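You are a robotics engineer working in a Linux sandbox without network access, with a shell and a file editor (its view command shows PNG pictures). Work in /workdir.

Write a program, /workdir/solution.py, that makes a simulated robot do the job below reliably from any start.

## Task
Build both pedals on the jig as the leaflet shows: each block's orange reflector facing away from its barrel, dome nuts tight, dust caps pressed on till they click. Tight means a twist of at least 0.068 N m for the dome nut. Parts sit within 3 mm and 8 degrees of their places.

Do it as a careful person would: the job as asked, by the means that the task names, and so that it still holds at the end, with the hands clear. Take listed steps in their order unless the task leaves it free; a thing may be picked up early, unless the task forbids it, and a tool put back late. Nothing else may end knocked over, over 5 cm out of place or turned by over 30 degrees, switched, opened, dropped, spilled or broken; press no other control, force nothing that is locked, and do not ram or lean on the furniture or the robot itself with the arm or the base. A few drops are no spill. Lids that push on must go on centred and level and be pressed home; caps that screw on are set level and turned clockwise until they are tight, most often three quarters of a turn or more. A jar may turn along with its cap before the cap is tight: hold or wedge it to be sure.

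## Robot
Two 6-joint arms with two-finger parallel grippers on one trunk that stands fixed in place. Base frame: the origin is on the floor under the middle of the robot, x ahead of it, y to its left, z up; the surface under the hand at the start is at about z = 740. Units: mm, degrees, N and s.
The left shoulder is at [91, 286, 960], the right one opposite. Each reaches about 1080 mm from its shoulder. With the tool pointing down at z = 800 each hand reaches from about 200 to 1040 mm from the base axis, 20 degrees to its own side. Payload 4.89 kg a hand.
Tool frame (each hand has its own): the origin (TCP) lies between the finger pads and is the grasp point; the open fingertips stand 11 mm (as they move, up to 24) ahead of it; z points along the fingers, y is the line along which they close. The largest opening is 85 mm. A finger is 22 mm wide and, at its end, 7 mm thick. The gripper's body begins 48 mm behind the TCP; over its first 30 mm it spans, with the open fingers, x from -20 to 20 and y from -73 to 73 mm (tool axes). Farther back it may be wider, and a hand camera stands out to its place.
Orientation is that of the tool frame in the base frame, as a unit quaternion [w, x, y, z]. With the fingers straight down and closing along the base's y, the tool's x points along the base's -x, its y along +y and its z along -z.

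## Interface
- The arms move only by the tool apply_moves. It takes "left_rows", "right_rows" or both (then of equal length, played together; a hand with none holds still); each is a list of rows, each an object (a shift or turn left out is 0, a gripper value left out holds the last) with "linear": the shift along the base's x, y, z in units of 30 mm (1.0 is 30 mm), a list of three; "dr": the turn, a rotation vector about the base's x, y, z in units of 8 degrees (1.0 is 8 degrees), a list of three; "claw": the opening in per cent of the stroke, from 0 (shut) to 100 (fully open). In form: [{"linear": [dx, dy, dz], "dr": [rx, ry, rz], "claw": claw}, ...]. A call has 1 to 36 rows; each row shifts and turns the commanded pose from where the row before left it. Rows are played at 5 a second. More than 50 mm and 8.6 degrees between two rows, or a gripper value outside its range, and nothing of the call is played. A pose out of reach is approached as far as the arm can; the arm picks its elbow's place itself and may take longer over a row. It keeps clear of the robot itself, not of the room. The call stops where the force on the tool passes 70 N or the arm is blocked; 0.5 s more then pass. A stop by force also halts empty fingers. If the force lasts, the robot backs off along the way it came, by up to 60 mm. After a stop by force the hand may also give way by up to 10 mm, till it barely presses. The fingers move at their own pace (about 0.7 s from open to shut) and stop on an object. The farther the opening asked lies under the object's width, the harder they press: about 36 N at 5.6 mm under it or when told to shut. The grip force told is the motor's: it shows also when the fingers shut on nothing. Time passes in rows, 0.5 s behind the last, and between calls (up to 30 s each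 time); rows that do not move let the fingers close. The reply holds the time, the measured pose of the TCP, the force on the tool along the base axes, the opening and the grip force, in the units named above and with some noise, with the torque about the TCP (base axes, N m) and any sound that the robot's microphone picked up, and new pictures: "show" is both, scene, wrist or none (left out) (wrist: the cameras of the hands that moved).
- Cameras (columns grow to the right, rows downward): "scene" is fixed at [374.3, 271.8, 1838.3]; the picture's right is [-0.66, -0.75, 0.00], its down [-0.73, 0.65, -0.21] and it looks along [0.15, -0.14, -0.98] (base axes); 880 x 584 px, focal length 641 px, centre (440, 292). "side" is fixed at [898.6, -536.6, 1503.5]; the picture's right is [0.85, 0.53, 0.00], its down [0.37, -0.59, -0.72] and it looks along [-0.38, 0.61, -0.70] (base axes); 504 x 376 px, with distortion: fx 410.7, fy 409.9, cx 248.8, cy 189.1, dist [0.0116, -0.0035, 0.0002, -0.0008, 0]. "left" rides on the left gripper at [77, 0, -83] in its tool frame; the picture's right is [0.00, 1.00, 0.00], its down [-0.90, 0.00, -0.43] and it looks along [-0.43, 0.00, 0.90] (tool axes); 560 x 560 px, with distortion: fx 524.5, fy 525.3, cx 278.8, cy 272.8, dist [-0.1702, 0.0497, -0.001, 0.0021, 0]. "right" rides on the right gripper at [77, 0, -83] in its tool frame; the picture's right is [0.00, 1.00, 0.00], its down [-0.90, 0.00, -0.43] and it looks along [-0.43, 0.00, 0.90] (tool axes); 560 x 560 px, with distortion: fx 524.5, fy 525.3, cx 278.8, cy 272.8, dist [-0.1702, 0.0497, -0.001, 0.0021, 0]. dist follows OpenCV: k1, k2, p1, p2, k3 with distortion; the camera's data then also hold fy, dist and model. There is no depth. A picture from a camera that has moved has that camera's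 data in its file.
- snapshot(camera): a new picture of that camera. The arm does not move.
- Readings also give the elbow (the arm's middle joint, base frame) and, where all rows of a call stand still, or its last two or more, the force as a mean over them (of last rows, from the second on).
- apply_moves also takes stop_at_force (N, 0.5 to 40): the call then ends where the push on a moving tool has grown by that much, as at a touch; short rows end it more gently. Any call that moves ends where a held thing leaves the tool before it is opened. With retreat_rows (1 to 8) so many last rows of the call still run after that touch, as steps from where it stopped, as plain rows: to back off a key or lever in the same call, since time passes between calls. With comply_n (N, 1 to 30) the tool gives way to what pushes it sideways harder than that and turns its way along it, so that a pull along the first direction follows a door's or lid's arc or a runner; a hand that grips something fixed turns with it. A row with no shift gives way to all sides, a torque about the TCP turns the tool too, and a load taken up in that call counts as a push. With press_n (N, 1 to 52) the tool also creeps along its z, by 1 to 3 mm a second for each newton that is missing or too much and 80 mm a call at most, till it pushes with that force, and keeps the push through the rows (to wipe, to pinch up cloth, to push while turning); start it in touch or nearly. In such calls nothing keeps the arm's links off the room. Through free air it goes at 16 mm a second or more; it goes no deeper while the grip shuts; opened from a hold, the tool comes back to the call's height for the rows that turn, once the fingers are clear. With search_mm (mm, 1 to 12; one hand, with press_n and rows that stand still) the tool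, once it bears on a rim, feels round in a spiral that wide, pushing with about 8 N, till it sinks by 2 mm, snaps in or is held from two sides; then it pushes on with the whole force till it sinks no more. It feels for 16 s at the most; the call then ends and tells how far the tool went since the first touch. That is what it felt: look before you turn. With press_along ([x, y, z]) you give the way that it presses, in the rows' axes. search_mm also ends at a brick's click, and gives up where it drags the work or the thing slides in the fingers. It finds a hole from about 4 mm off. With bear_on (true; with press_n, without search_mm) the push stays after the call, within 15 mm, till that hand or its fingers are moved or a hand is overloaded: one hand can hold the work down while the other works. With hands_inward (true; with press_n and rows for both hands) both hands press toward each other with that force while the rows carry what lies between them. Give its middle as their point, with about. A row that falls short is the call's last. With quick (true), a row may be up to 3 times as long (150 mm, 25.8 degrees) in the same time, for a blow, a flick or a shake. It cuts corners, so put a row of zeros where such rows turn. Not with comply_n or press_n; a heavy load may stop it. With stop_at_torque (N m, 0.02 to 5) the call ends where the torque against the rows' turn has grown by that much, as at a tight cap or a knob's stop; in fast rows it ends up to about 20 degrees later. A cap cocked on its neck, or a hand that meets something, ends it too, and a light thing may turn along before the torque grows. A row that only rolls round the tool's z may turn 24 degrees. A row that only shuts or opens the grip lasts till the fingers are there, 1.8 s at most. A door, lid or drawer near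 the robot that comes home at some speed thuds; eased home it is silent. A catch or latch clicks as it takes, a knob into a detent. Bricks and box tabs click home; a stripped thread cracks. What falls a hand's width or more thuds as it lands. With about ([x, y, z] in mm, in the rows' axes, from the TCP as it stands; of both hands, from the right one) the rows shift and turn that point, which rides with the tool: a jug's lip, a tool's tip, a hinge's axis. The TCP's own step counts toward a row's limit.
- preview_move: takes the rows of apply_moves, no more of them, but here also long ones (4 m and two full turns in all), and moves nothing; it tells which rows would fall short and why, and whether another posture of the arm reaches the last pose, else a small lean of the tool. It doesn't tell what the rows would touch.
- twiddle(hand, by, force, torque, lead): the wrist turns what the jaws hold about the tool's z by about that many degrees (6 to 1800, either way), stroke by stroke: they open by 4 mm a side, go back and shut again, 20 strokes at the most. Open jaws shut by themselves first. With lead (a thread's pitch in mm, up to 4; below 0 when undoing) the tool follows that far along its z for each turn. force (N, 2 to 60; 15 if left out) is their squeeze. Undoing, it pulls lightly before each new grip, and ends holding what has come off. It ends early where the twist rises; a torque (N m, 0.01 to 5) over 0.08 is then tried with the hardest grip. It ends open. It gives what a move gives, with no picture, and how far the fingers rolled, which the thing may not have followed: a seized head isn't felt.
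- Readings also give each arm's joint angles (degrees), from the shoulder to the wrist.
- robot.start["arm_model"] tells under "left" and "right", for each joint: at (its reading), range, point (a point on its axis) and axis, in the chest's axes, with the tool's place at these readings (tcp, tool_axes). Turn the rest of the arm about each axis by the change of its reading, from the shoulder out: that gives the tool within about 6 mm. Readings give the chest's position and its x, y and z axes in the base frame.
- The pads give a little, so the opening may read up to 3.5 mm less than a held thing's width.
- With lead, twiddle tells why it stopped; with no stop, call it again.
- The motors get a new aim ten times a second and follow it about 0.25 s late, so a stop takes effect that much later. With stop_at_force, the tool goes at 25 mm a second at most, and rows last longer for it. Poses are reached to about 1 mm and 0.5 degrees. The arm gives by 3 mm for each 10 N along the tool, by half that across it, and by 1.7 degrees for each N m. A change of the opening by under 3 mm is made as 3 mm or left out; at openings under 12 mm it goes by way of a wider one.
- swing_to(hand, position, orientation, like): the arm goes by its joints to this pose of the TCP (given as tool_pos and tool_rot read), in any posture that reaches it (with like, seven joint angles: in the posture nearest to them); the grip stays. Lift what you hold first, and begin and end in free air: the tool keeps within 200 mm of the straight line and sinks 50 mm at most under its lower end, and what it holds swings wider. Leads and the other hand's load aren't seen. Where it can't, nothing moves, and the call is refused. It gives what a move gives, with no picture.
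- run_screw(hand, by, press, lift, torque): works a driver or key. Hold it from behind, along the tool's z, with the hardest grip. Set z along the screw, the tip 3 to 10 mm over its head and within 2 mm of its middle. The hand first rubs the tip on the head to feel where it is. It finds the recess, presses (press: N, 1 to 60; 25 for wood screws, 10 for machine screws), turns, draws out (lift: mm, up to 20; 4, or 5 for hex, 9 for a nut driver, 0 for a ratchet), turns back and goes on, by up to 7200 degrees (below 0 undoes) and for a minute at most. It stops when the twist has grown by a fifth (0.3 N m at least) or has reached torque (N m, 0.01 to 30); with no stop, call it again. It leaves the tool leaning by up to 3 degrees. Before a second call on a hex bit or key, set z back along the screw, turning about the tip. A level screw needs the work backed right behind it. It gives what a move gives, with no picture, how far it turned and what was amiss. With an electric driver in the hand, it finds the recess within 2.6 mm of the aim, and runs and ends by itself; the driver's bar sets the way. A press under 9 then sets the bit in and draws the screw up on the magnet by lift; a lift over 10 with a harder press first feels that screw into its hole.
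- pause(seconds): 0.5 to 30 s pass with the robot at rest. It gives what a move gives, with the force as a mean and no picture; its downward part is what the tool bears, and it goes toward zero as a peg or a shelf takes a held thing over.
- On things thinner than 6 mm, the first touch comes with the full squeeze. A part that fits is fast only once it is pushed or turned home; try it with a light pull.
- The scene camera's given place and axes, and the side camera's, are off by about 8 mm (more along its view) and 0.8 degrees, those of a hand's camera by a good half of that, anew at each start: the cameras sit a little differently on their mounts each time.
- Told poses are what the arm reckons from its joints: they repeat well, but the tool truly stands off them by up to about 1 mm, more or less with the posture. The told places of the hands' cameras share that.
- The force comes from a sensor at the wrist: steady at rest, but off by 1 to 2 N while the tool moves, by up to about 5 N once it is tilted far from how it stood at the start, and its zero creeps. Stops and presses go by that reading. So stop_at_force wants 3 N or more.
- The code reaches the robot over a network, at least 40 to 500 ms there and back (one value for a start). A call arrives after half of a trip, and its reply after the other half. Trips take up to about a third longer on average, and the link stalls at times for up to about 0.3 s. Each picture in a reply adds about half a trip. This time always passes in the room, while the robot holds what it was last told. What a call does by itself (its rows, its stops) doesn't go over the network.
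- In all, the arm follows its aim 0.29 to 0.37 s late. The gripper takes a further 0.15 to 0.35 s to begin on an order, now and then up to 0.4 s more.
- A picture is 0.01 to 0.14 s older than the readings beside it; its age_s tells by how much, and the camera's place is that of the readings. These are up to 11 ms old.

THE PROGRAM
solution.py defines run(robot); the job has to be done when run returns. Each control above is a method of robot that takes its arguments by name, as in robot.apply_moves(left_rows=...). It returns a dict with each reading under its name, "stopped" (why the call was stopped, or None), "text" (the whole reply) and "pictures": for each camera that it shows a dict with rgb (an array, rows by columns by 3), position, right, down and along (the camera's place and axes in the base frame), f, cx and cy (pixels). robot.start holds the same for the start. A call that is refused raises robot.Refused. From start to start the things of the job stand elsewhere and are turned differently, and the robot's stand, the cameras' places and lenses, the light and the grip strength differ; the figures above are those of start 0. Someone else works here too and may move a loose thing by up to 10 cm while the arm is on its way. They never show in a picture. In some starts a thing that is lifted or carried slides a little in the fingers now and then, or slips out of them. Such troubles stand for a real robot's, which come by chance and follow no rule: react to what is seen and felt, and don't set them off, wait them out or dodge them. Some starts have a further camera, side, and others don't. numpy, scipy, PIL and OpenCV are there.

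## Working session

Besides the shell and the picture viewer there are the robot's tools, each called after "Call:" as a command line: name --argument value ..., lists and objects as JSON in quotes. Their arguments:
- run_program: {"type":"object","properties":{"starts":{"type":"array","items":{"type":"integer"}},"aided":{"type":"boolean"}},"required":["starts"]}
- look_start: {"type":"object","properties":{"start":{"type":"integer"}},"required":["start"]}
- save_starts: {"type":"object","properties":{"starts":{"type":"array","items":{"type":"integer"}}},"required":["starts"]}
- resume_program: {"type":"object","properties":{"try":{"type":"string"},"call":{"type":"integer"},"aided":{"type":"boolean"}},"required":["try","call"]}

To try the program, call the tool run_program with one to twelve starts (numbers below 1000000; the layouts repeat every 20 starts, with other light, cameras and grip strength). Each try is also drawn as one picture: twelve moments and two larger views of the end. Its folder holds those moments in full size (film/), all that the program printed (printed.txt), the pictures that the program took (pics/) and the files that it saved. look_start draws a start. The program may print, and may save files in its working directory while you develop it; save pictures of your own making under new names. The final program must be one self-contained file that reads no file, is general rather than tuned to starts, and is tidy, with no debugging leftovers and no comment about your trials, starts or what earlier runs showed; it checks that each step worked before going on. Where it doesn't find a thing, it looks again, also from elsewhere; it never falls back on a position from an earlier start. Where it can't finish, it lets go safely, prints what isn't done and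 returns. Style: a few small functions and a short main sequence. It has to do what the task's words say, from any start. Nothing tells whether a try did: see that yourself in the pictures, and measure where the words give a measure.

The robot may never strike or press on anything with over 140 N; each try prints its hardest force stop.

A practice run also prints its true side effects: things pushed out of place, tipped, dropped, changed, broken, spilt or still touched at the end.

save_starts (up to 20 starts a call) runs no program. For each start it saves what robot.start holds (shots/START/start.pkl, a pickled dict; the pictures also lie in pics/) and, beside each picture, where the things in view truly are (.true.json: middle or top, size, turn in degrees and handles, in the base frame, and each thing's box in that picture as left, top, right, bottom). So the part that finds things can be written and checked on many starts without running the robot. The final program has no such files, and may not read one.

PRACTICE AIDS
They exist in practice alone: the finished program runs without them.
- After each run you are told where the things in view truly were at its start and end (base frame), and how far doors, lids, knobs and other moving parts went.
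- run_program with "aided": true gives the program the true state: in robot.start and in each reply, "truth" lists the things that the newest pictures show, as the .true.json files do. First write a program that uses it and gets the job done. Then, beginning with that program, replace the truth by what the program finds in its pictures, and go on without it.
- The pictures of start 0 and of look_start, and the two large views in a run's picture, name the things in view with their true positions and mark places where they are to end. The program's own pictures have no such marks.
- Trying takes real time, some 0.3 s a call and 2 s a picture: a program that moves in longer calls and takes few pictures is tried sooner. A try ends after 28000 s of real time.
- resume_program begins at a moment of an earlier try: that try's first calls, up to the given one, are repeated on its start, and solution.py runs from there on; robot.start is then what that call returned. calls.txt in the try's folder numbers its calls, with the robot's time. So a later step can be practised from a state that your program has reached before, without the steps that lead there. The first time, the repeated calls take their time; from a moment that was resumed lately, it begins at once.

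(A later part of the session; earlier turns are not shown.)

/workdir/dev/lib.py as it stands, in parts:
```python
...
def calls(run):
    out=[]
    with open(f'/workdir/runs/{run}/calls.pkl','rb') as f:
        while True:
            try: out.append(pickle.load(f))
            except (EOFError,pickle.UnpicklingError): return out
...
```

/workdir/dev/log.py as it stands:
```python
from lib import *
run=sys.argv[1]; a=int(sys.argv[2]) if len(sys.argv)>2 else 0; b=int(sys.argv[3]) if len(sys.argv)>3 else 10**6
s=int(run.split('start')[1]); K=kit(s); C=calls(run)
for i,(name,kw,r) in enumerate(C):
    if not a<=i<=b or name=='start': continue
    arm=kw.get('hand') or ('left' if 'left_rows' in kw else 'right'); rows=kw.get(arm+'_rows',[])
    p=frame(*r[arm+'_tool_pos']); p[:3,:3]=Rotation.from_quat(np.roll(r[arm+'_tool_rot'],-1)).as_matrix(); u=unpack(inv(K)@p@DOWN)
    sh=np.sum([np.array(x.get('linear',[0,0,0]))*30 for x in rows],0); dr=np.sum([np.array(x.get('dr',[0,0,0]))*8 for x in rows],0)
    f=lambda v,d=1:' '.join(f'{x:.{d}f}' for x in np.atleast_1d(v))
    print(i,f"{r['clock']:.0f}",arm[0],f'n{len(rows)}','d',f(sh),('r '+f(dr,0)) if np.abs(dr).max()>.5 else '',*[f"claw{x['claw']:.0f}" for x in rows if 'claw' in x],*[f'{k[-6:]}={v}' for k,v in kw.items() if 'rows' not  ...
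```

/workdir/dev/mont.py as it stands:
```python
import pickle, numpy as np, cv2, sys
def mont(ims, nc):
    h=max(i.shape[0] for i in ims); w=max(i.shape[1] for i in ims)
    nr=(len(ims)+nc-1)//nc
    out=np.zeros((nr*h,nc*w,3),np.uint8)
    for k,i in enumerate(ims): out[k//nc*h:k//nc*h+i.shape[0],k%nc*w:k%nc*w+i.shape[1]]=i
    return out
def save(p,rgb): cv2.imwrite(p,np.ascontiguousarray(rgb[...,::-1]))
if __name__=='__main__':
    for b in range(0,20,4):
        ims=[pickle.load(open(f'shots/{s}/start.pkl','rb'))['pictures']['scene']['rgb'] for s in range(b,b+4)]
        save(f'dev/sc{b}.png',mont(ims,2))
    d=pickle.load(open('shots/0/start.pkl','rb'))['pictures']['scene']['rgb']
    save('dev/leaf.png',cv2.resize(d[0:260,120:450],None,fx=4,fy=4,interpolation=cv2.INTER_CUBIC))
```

```bash
cd /workdir && for s in 22 23 25 26 27 28 29 31 33 36 37 39; do echo "=== $s"; cat runs/011_start$s/log.txt | cut -c1-110 | grep -v "^    slide \[0\.[0-9]* " | grep -v "^    on .* (0, 0) " ; done
```

```text
=== 22
  seated bearing left 162.8 0.83 [ 0.1 75.1  0. ]
  seated bearing right 204.1 0.81 [  0.2 -74.8   0. ]
  seated inner plate left 244.0 0.74 [ 0.1 75.   0.1]
  seated inner plate right 284.7 0.79 [ -0.1 -75.2   0. ]
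  seated barrel left 326.0 0.69 [ 0.  75.   0.1]
  seated barrel right 366.0 0.71 [ -0.1 -74.7   0. ]
  seated block left 412.9 0.5 [-0.1 75.   0.4]
TROUBLE stopped in row 12 (right hand): the held thing left the tool; the commanded pose is now the measured o
  seated block left 506.0 0.62 [ 0.4 75.2  0.6]
  seated block right 567.5 0.55 [ -0.2 -74.7  -0.3]
  seated block left 626.6 0.69 [  0.  -74.6   0.3]
  seated outer plate left 660.5 0.87 [ 0.2 75.1 -0.4]
  seated outer plate right 698.8 0.82 [ -0.2 -74.8   0.8]
=== 23
  seated bearing left 183.4 0.84 [-0.5 75.1  0. ]
  seated bearing right 227.3 0.86 [ -0.1 -75.3   0. ]
  seated inner plate left 270.1 0.79 [-0.4 74.9  0. ]
  seated inner plate right 314.7 0.79 [ -0.3 -75.3  -0.6]
TROUBLE stopped in row 4 (left hand): the held thing left the tool; the commanded pose is now the measured one
TROUBLE stopped in row 8 (left hand): the held thing left the tool; the commanded pose is now the measured one
TROUBLE the barrel had to be put down on the way
  seated barrel left 483.8 0.67 [-0.2 75.1 -0. ]
  seated barrel right 526.9 0.75 [  0.2 -75.   -0.6]
  seated block left 575.3 0.62 [ 0.1 75.2  0.9]
    slide [1.51 0.57] [ 1.5  0.4 -1.5  0.1 -0.5  0.1]
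  seated block left 630.3 0.61 [-0.  75.1  0.5]
    slide [5.6  0.54] [ 0.2  0.2  2.2 -0.   0.4 -0.1]
  seated block right 681.6 0.67 [ -0.  -74.9  -1.4]
TROUBLE the block cannot be got at
TROUBLE the block cannot be got at
TROUBLE the block cannot be got at
TROUBLE the block cannot be got at
Not done: gave up
=== 25
  seated bearing left 180.8 0.85 [-0.2 74.8  0. ]
  seated bearing right 226.1 0.79 [ -0.3 -75.1   0. ]
  seated inner plate left 270.5 0.79 [-0.2 74.9  0.6]
  seated inner plate right 314.6 0.75 [ -0.3 -75.3  -0.2]
  seated barrel left 361.4 0.7 [-0.2 74.8  0.8]
  seated barrel right 406.1 0.68 [ -0.1 -75.4  -0.2]
  seated block left 457.2 0.68 [-0.4 74.7  1.3]
  seated block right 508.5 0.32 [-0.7 76.2  2.2]
  seated block right 568.2 0.53 [  0.1 -74.9   0.1]
  seated block left 623.1 0.72 [ -0.7 -75.3  -1.4]
  seated outer plate left 669.0 0.87 [-0.3 74.6  2.5]
TROUBLE the outer plate does not come up
    slide [1.56 0.84] [-0.1 -0.2  0.8 -0.2 -1.3  0. ]
  seated outer plate right 760.0 0.86 [ -0.3 -74.9  -1.5]
=== 26
  seated bearing left 176.6 0.8 [-0.2 74.7  0. ]
  seated bearing right 220.4 0.82 [  0.2 -75.2   0. ]
  seated inner plate left 263.3 0.74 [-0.1 74.7  0.1]
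  seated inner plate right 306.1 0.69 [ -0.  -75.3  -0.1]
  seated barrel left 349.6 0.69 [-0.1 74.6  0.1]
  seated barrel right 393.2 0.74 [  0.3 -75.   -0.2]
    slide [1.39 0.59] [-0.4  0.1  0.3  0.2 -0.4  0.1]
  seated block left 442.0 0.36 [-0.  74.5  0. ]
  seated block left 484.4 0.62 [-0.2 74.2  0.2]
  seated block right 545.8 0.46 [  0.1 -74.7   0.9]
TROUBLE the block had to be put down on the way
    slide [1.35 0.66] [-0.2  0.5  0.2 -0.1  0.1  0.2]
  seated block right 635.0 0.53 [  0.1 -74.6   0.9]
    slide [1.12 0.84] [-0.3  0.1  0.4 -0.4  0.3  0.1]
  seated outer plate left 681.4 0.75 [-0.2 74.3  0.2]
    slide [1.57 0.79] [-0.8 -0.1  1.7 -0.4 -1.   0. ]
  seated outer plate right 723.2 0.87 [  0.3 -74.7   2. ]
=== 27
  seated bearing left 163.4 0.85 [-0.2 75.1  0. ]
    on bearing (1.3, 0) 62.8 [-1.1 -0.7]
    on bearing (-1.3, 0) 62.7 [0.9 0.8]
    on bearing (0, 1.3) 62.8 [-1.4  1.3]
    on bearing (0, -1.3) 62.8 [ 0.9 -1. ]
    on bearing (2.8, 0) 62.6 [-2.4 -1.4]
    on bearing (-2.8, 0) 63.0 [1.9 0.9]
TROUBLE the bearing has slipped out of the fingers
TROUBLE no bearing is in sight
TROUBLE no bearing is in sight
TROUBLE no bearing is in sight
Not done: gave up
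=== 28
  seated bearing left 156.6 0.84 [-0.1 75.3  0. ]
  seated bearing right 194.4 0.82 [ -0.1 -75.1   0. ]
  seated inner plate left 231.6 0.75 [ 0.1 74.9 -0.2]
  seated inner plate right 268.2 0.74 [ -0.5 -74.9   0.3]
  seated barrel left 308.4 0.68 [-0.2 75.4 -0.2]
  seated barrel right 345.5 0.71 [ -0.2 -74.9   0.4]
  seated block left 387.0 0.58 [ 0.2 75.2 -0.5]
TROUBLE the block's reflector does not show
TROUBLE the block's reflector does not show
TROUBLE the block's reflector does not show
TROUBLE the block's reflector does not show
Not done: gave up
=== 29
  seated bearing left 184.2 0.84 [ 0.  75.4  0. ]
  seated bearing right 230.7 0.79 [ -0.1 -75.1   0. ]
  seated inner plate left 275.4 0.79 [ 0.1 75.2 -0.2]
  seated inner plate right 321.1 0.79 [ -0.4 -75.3   0.3]
  seated barrel left 368.0 0.68 [ 0.  75.4  0.1]
  seated barrel right 413.5 0.65 [ -0.3 -74.8   0.4]
  seated block left 475.5 0.73 [ 0.4 75.4  0.3]
  seated block right 534.5 0.35 [-1.  76.1  1.1]
  seated block right 586.5 0.53 [ -0.4 -74.7  -0.7]
  seated block left 638.2 0.58 [  0.2 -74.7   1.1]
  seated outer plate left 682.0 0.86 [ 0.2 75.1 -1.4]
  seated outer plate right 726.3 0.86 [ -0.5 -74.9   1.7]
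=== 31
  seated bearing left 162.5 0.84 [ 0.1 75.2  0. ]
  seated bearing right 201.8 0.85 [ -0.1 -75.1   0. ]
  seated inner plate left 241.4 0.78 [ 0.1 75.4 -0.4]
  seated inner plate right 280.1 0.81 [ -0.1 -74.7   0.4]
  seated barrel left 320.8 0.7 [ 0.1 75.5  0.1]
  seated barrel right 359.6 0.74 [  0.2 -75.1   0.4]
    slide [1.04 0.64] [-0.8 -0.3  0.7  0.1  0.3 -0.2]
  seated block left 404.4 0.52 [ 0.3 75.2 -1.3]
    slide [1.   0.74] [ 1.2 -0.1 -0.8  0.1 -0.6 -0.2]
  seated block right 447.1 0.62 [-0.2 75.1 -1.1]
  seated block right 499.6 0.52 [  0.3 -75.2   0.1]
TROUBLE the block had to be put down on the way
    slide [1.18 0.75] [ 1.1 -0.1 -0.8  0.3 -0.6 -0.3]
  seated block right 584.1 0.64 [  0.3 -75.2   0.9]
  seated outer plate left 623.3 0.88 [ 0.3 75.3 -2.1]
  seated outer plate right 661.6 0.87 [  0.2 -75.2   1.7]
=== 33
  seated bearing left 170.0 0.82 [-0.2 75.2  0. ]
  seated bearing right 212.4 0.85 [ -0.5 -75.    0. ]
  seated inner plate left 253.6 0.78 [-0.1 75.   0. ]
  seated inner plate right 294.0 0.76 [ -0.3 -75.1  -0.1]
  seated barrel left 335.9 0.59 [ 0.1 75.2 -0.1]
  seated barrel right 377.9 0.7 [ -0.3 -75.1  -0.2]
  seated block left 427.1 0.66 [-0.1 74.8 -0.5]
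    slide [1.68 0.68] [ 1.2  0.4 -0.8  0.1 -0.7  0.2]
  seated block right 474.1 0.37 [-1.  75.1 -0.2]
  seated block right 520.3 0.55 [ -0.2 -75.1   1. ]
  seated block left 575.0 0.72 [  0.3 -75.3   2.4]
  seated outer plate left 610.7 0.8 [ 0.3 74.8 -1. ]
  seated outer plate right 650.7 0.89 [ -0.4 -75.1   1.9]
=== 36
  seated bearing left 182.0 0.83 [-0.3 75.4  0. ]
  seated bearing left 221.6 0.83 [ -0.4 -74.9   0. ]
  seated inner plate left 260.3 0.78 [-0.3 75.1 -0.1]
  seated inner plate right 305.0 0.73 [ -0.4 -75.1  -0.2]
  seated barrel left 350.2 0.71 [-0.3 75.2  0. ]
  seated barrel right 397.1 0.72 [ -0.1 -75.1  -0. ]
  seated block left 446.9 0.61 [-0.1 75.  -0.5]
  seated block left 495.4 0.53 [-0.3 75.4 -0.9]
  seated block left 553.3 0.69 [ -0.1 -74.6   0. ]
    slide [1.15 0.66] [ 0.3 -0.4 -0.3  0.  -0.3 -0.4]
  seated block left 599.2 0.39 [  0.  -74.8   0.1]
    slide [1.07 0.79] [-0.1  0.1  1.1  0.3 -1.2  0. ]
  seated outer plate left 641.0 0.81 [-0.2 75.1 -1.7]
TROUBLE stopped in row 1 (right hand): the held thing left the tool; the commanded pose is now the measured on
    slide [1.44 0.82] [-0.6 -0.1  0.2  0.2  1.1 -0. ]
  seated outer plate right 735.5 0.87 [ -0.3 -74.9   0.1]
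=== 37
  seated bearing left 181.4 0.83 [-0.3 75.1  0. ]
  seated bearing right 226.6 0.84 [ -0.2 -75.1   0. ]
TROUBLE the inner plate does not come up
  seated inner plate left 311.1 0.78 [-0.3 74.9 -0.1]
  seated inner plate right 355.5 0.75 [  0.1 -74.9  -0.1]
  seated barrel left 400.6 0.71 [-0.1 75.   0.1]
  seated barrel right 445.8 0.79 [ -0.2 -74.9  -0.2]
  seated block left 495.2 0.55 [ 0.  75.1 -0.9]
    slide [2.28 0.62] [-1.5 -0.4  1.5 -0.  -0.  -0.2]
  seated block left 550.7 0.59 [-0.  75.1  0.2]
  seated block right 614.5 0.61 [ -0.2 -75.2  -0.3]
    slide [2.21 0.7 ] [-1.1  0.4  1.   0.   0.3 -0.1]
  seated block left 674.4 0.69 [  0.1 -74.5  -1.2]
  seated outer plate left 720.2 0.8 [-0.2 75.2 -0.6]
    slide [1.  0.8] [-0.2 -0.1  1.  -0.1 -1.2 -0. ]
  seated outer plate right 762.4 0.9 [ -0.2 -75.1  -0.8]
=== 39
  seated bearing left 160.7 0.86 [-0.4 74.8  0. ]
  seated bearing left 194.2 0.84 [ -0.4 -75.3   0. ]
  seated inner plate left 227.5 0.75 [-0.5 74.9 -0.3]
  seated inner plate right 266.3 0.77 [ -0.5 -74.9  -0.7]
  seated barrel left 305.1 0.7 [-0.2 75.  -0. ]
TROUBLE the barrel does not come up
  seated barrel right 381.8 0.54 [ -0.4 -75.2  -0.5]
    slide [2.89 0.33] [ 3.2 -0.1 -4.   0.  -0.3 -0.3]
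    on block (1.3, 0) 6.4 [0.6 1.6]
    on block (-1.3, 0) 7.5 [ 0.  -0.9]
    on block (0, 1.3) 7.0 [2.2 0.4]
    on block (0, -1.3) 6.9 [-0.7  0.6]
    on block (2.8, 0) 6.4 [-0.1  2.7]
    on block (-2.8, 0) 7.9 [ 0.1 -1.6]
    slide [3.87 0.4 ] [ 2.   0.3 -2.6  0.1 -2.   0.1]
    on block (1.3, 0) 77.0 [0.4 2. ]
    on block (-1.3, 0) 10.8 [-0.1 -0.6]
    on block (0, 1.3) 10.3 [1.4 0.6]
    on block (0, -1.3) 9.9 [-0.4  0.6]
    on block (2.8, 0) 8.8 [0.6 3.6]
    on block (-2.8, 0) 11.1 [ 0.1 -1.8]
TROUBLE the block does not go on
Not done: the block does not go on
```

```bash
cd /workdir/dev && cat > t15.py <<'E'
from lib import *
for s in sys.argv[1:]:
    C=calls(s); w=np.array([c[2]['wall'] for c in C]); cpu=np.array([c[2]['cpu'] for c in C]); ck=np.array([c[2]['clock'] for c in C])
    pics=np.array([len(c[2].get('pictures') or {}) for c in C])
    dw=np.diff(w); dk=np.diff(ck); dc=np.diff(cpu)
    A=np.c_[np.ones(len(dw)),pics[1:],dk-dc,dc]
    print(s,len(C),'wall',round(w[-1]-w[0]),'cpu',round(cpu[-1]-cpu[0]),'clock',round(ck[-1]),'pics',pics.sum(),np.linalg.lstsq(A,dw,rcond=None)[0])
E
python t15.py 011_start22 011_start25 011_start37
```

```text
011_start22 327 wall 1246 cpu 26 clock 703 pics 90 [ 1.97 -0.23  0.86  1.56]
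011_start25 320 wall 1430 cpu 25 clock 764 pics 88 [ 2.1  -0.37  1.01  1.75]
011_start37 324 wall 1514 cpu 25 clock 767 pics 90 [ 2.27 -0.66  1.08  1.52]
```

```bash
cd /workdir/dev && python log.py 011_start27 | awk '$2>160 && $2<260' | cut -c1-200; cat ../runs/011_start27/log.txt | head -20
```

```text
72 161 l n1 d 0.0 0.0 0.0  claw100 | @ 0.4 74.7 221.1 -15.2 -0.1 -0.1 F -0.1 -0.4 -0.6 Tz -0.05 g 85.1 0.1  
73 162 l n1 d -24.4 6.7 -5.5  | @ -23.8 81.9 215.2 -15.2 -0.1 -0.2 F -0.4 0.1 -0.6 Tz -0.02 g 85.1 0.0  
74 163 l n1 d 0.0 0.0 0.0  show=wrist | @ -24.0 81.7 215.5 -15.2 -0.1 -0.1 F -0.2 0.3 -0.5 Tz -0.02 g 85.1 0.0  
75 167 l n10 d -277.4 293.9 85.1 r 0 0 15 | @ -301.2 375.4 300.6 -0.1 -0.2 -0.2 F 0.2 -0.3 0.1 Tz -0.01 g 85.1 0.0  
76 171 r n16 d 175.8 592.5 -164.7 r -0 -0 30 | @ -125.6 -71.2 136.5 30.0 0.1 -0.3 F -0.2 0.2 0.7 Tz 0.0 g 85.1 0.1  
77 172 r n1 d 0.0 0.0 0.0  show=wrist | @ -124.8 -71.9 136.3 30.0 0.0 -0.1 F -0.3 0.0 0.4 Tz 0.02 g 85.1 0.2  
78 173 r n1 d 0.0 0.0 0.0  claw45 | @ -124.9 -71.9 136.3 30.0 0.0 -0.1 F -0.1 -0.5 0.5 Tz 0.02 g 38.0 0.0  
79 174 r n1 d -1.4 0.9 0.0  | @ -126.6 -71.1 136.5 30.0 -0.1 -0.3 F -0.3 -0.2 0.2 Tz 0.02 g 38.0 0.1  
80 180 r n22 d 0.3 0.1 -105.4  _force=5.0 | @ -126.9 -70.8 30.6 30.0 -0.4 0.1 F -0.5 -0.2 0.2 Tz 0.0 g 38.0 0.1  
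81 181 r n1 d 0.0 0.0 0.0  claw0 | @ -126.9 -70.7 30.7 30.0 -0.4 0.1 F -0.5 -0.3 0.9 Tz 0.03 g 23.6 38.0  
82 182 r n1 d 0.0 0.0 0.0  show=wrist | @ -126.9 -70.7 30.7 30.0 -0.4 0.1 F -0.7 -0.2 0.7 Tz 0.02 g 23.6 37.4  
83 184 r n5 d 0.0 0.0 20.0  _force=10 | @ -127.1 -70.7 50.4 30.0 -0.4 0.1 F -0.1 -0.2 -0.2 Tz 0.0 g 23.6 37.8  
84 187 r n8 d 125.4 -5.0 144.4  | @ -0.9 -75.9 194.6 30.0 0.1 -0.1 F -1.0 0.1 0.0 Tz -0.01 g 23.6 38.1  
85 188 r n1 d 0.0 0.0 0.0  show=wrist | @ -1.3 -75.8 194.7 30.0 0.1 -0.1 F -0.8 0.0 -0.4 Tz -0.02 g 23.6 38.4  
86 189 r n2 d -0.0 -0.2 -25.9  | @ -1.6 -76.0 168.8 30.0 -0.1 0.1 F -0.4 -0.1 0.3 Tz 0.01 g 23.6 38.4  
87 191 r n9 d 0.0 0.0 -13.0  _force=8 | @ -1.4 -75.9 164.1 30.0 -0.2 0.2 F -2.2 -0.3 7.3 Tz 0.0 g 0.0 30.7 stopped in row 8 (right hand): the held thing left the tool; the commanded pose is now the me
88 193 r n6 d 0.0 0.0 -8.3  _force=8 | @ -1.6 -75.8 164.1 30.0 -0.1 0.2 F -1.0 -0.6 0.9 Tz -0.01 g 0.0 30.8 stopped in row 5 (right hand): the force on the tool changed by as much as was asked; the co
89 194 r n1 d 0.0 0.0 4.7  | @ -1.3 -76.1 168.2 30.0 -0.1 0.2 F -0.2 -0.3 0.2 Tz -0.01 g 0.0 30.6  
90 195 r n1 d -1.1 -0.6 0.6  | @ -2.1 -76.8 169.5 30.0 -0.1 0.2 F -1.1 -0.4 0.2 Tz -0.01 g 0.0 30.7  
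91 197 r n10 d 0.0 0.0 -13.7  _force=8 | @ -2.3 -76.7 164.1 30.0 -0.1 0.2 F -0.3 0.0 1.4 Tz 0.0 g 0.0 30.5 stopped in row 8 (right hand): the force on the tool changed by as much as was asked; the com
92 199 r n6 d 0.0 0.0 -8.3  _force=8 | @ -2.4 -76.7 164.1 30.0 -0.1 0.2 F -0.7 0.1 1.4 Tz 0.0 g 0.0 30.5 stopped in row 5 (right hand): the force on the tool changed by as much as was asked; the comma
93 200 r n1 d 0.0 0.0 4.7  | @ -1.9 -76.7 168.4 30.0 -0.2 0.2 F 0.0 -0.5 0.3 Tz -0.02 g 0.0 30.7  
94 201 r n1 d 1.7 1.3 0.4  | @ -0.3 -75.4 169.2 30.0 0.3 -0.1 F -0.2 -0.6 0.7 Tz -0.01 g 0.0 30.8  
95 203 r n9 d 0.0 0.0 -13.4  _force=8 | @ -0.3 -75.2 164.1 30.0 0.3 -0.1 F -0.7 -0.9 1.4 Tz 0.0 g 0.0 30.2 stopped in row 8 (right hand): the force on the tool changed by as much as was asked; the com
96 205 r n6 d 0.0 0.0 -8.3  _force=8 | @ -0.4 -75.2 164.1 30.0 0.3 -0.1 F -0.4 -1.0 1.4 Tz 0.01 g 0.0 30.1 stopped in row 5 (right hand): the force on the tool changed by as much as was asked; the com
97 206 r n1 d 0.0 0.0 4.8  | @ -0.5 -75.5 169.2 30.0 0.3 -0.1 F 0.1 -0.6 -0.2 Tz 0.0 g 0.0 30.4  
98 207 r n1 d -1.5 0.6 -0.4  | @ -2.3 -74.5 168.5 30.0 -0.4 -0.2 F -0.2 -0.4 0.6 Tz 0.01 g 0.0 30.9  
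99 209 r n9 d 0.0 0.0 -12.7  _force=8 | @ -2.7 -74.7 164.1 30.0 -0.4 -0.3 F -1.0 -0.3 1.1 Tz 0.0 g 0.0 30.2 stopped in row 8 (right hand): the force on the tool changed by as much as was asked; the co
100 211 r n6 d 0.0 0.0 -8.3  _force=8 | @ -2.7 -74.7 164.1 30.0 -0.4 -0.3 F -1.0 -0.1 1.5 Tz -0.01 g 0.0 30.9 stopped in row 5 (right hand): the force on the tool changed by as much as was asked; the 
101 212 r n1 d 0.0 0.0 4.7  | @ -2.6 -74.6 168.2 30.0 -0.4 -0.2 F 0.5 -0.2 -0.3 Tz 0.01 g 0.0 30.8  
102 213 r n1 d 1.9 -2.5 0.6  | @ -0.2 -77.1 169.2 29.9 0.4 -0.0 F -0.2 -0.3 0.0 Tz -0.01 g 0.0 30.6  
103 215 r n9 d 0.0 0.0 -13.4  _force=8 | @ -0.3 -76.9 164.2 30.0 0.3 -0.1 F -1.1 -0.5 2.6 Tz 0.01 g 0.0 30.4 stopped in row 7 (right hand): the force on the tool changed by as much as was asked; the c
104 216 r n6 d 0.0 0.0 -8.4  _force=8 | @ -0.4 -77.0 164.2 30.0 0.3 -0.1 F -1.4 -0.9 2.1 Tz 0.0 g 0.0 30.4 stopped in row 5 (right hand): the force on the tool changed by as much as was asked; the com
105 218 r n1 d 0.0 0.0 4.7  | @ -0.3 -77.3 169.2 30.0 0.3 -0.1 F 0.1 -0.1 0.3 Tz -0.01 g 0.0 30.9  
106 218 r n1 d -3.4 -0.1 -0.4  | @ -3.9 -77.4 168.3 30.0 0.1 -0.1 F -0.2 -0.3 0.1 Tz 0.01 g 0.0 30.2  
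107 221 r n9 d 0.0 0.0 -12.5  _force=8 | @ -3.7 -77.4 164.0 30.0 0.3 -0.1 F 0.1 -0.5 1.1 Tz 0.02 g 0.0 30.4 stopped in row 7 (right hand): the force on the tool changed by as much as was asked; the co
108 222 r n6 d 0.0 0.0 -8.2  _force=8 | @ -3.7 -77.4 164.0 30.0 0.3 -0.1 F -0.4 -0.2 1.6 Tz 0.0 g 0.0 30.8 stopped in row 4 (right hand): the force on the tool changed by as much as was asked; the com
109 223 r n1 d 0.0 0.0 4.9  | @ -3.8 -77.3 169.2 30.0 0.3 -0.1 F 0.3 -0.4 0.4 Tz -0.02 g 0.0 30.4  
110 224 r n1 d 4.9 2.7 -0.4  | @ 0.8 -75.0 168.2 30.0 -0.1 0.2 F -0.2 -0.2 0.3 Tz 0.0 g 0.0 30.2  
111 227 r n9 d 0.0 0.0 -12.4  _force=8 | @ 0.7 -75.1 164.3 30.0 -0.1 0.2 F 0.7 0.0 0.9 Tz 0.0 g 0.0 30.8 stopped in row 7 (right hand): the force on the tool changed by as much as was asked; the comma
112 228 r n6 d 0.0 0.0 -8.5  _force=8 | @ 0.6 -75.1 164.3 30.0 -0.1 0.2 F 0.3 0.1 0.2 Tz 0.0 g 0.0 30.3 stopped in row 5 (right hand): the force on the tool changed by as much as was asked; the comman
113 229 r n1 d 0.0 0.0 4.5  | @ 0.6 -74.9 168.2 30.0 -0.1 0.2 F -0.2 -0.1 0.1 Tz -0.01 g 0.0 30.4  
114 230 r n2 d -1.9 -1.1 26.6  | @ -1.3 -76.2 195.0 30.0 -0.1 0.2 F 0.3 0.0 -0.1 Tz -0.01 g 0.0 30.3  
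115 232 r n1 d 0.0 0.0 0.0  claw35 | @ -1.3 -76.3 194.8 29.5 -0.3 -0.2 F 0.1 0.1 -0.1 Tz 0.02 g 30.0 0.0  
116 236 r n16 d -300.1 -588.1 105.7 r 0 0 -30 | @ -301.1 -663.8 300.2 0.2 0.1 0.1 F -0.1 -0.1 0.5 Tz -0.01 g 30.0 0.0  
117 240 l n13 d 231.6 -451.3 -105.0  | @ -69.6 -75.8 195.3 -0.1 0.5 0.5 F -0.2 -0.4 -0.4 Tz -0.01 g 85.1 0.0  
118 241 l n1 d 0.0 0.0 0.0  show=wrist | @ -69.7 -75.7 195.2 -0.1 0.5 0.5 F -0.4 0.0 -0.6 Tz -0.01 g 85.1 0.0  
119 245 l n18 d 105.2 -60.7 0.4 r 0 -1 120 | @ 35.9 -136.2 195.7 120.4 -0.2 -0.1 F -0.3 0.6 0.1 Tz -0.01 g 85.1 0.1  
120 246 l n1 d 0.0 0.0 0.0  show=wrist | @ 36.0 -136.1 195.8 120.4 -0.2 -0.1 F 0.2 0.7 -0.1 Tz 0.0 g 85.1 0.0  
121 254 l n34 d -0.6 120.9 -0.2 r -0 1 -240 | @ 36.1 -15.1 195.6 -120.3 -0.1 0.1 F -0.4 -0.3 -0.3 Tz -0.01 g 85.1 0.2  
122 255 l n1 d 0.0 0.0 0.0  show=wrist | @ 36.0 -15.2 195.6 -120.2 -0.1 0.1 F -0.5 -0.3 -0.4 Tz -0.01 g 85.1 0.0  
    slide [0.59 0.89] [-0.6 -0.  -0.1  0.   1.7  0. ]
    on bearing (0, 0) -3.4 [ 0.2 -0.1]
  seated bearing left 163.4 0.85 [-0.2 75.1  0. ]
    slide [0.16 0.87] [-0.   0.  -0.1  0.   0.3  0. ]
    on bearing (0, 0) 62.8 [-0.3  0.2]
    on bearing (1.3, 0) 62.8 [-1.1 -0.7]
    on bearing (-1.3, 0) 62.7 [0.9 0.8]
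    on bearing (0, 1.3) 62.8 [-1.4  1.3]
    on bearing (0, -1.3) 62.8 [ 0.9 -1. ]
    on bearing (2.8, 0) 62.6 [-2.4 -1.4]
    on bearing (-2.8, 0) 63.0 [1.9 0.9]
TROUBLE the bearing has slipped out of the fingers
TROUBLE no bearing is in sight
TROUBLE no bearing is in sight
TROUBLE no bearing is in sight
Not done: gave up
```

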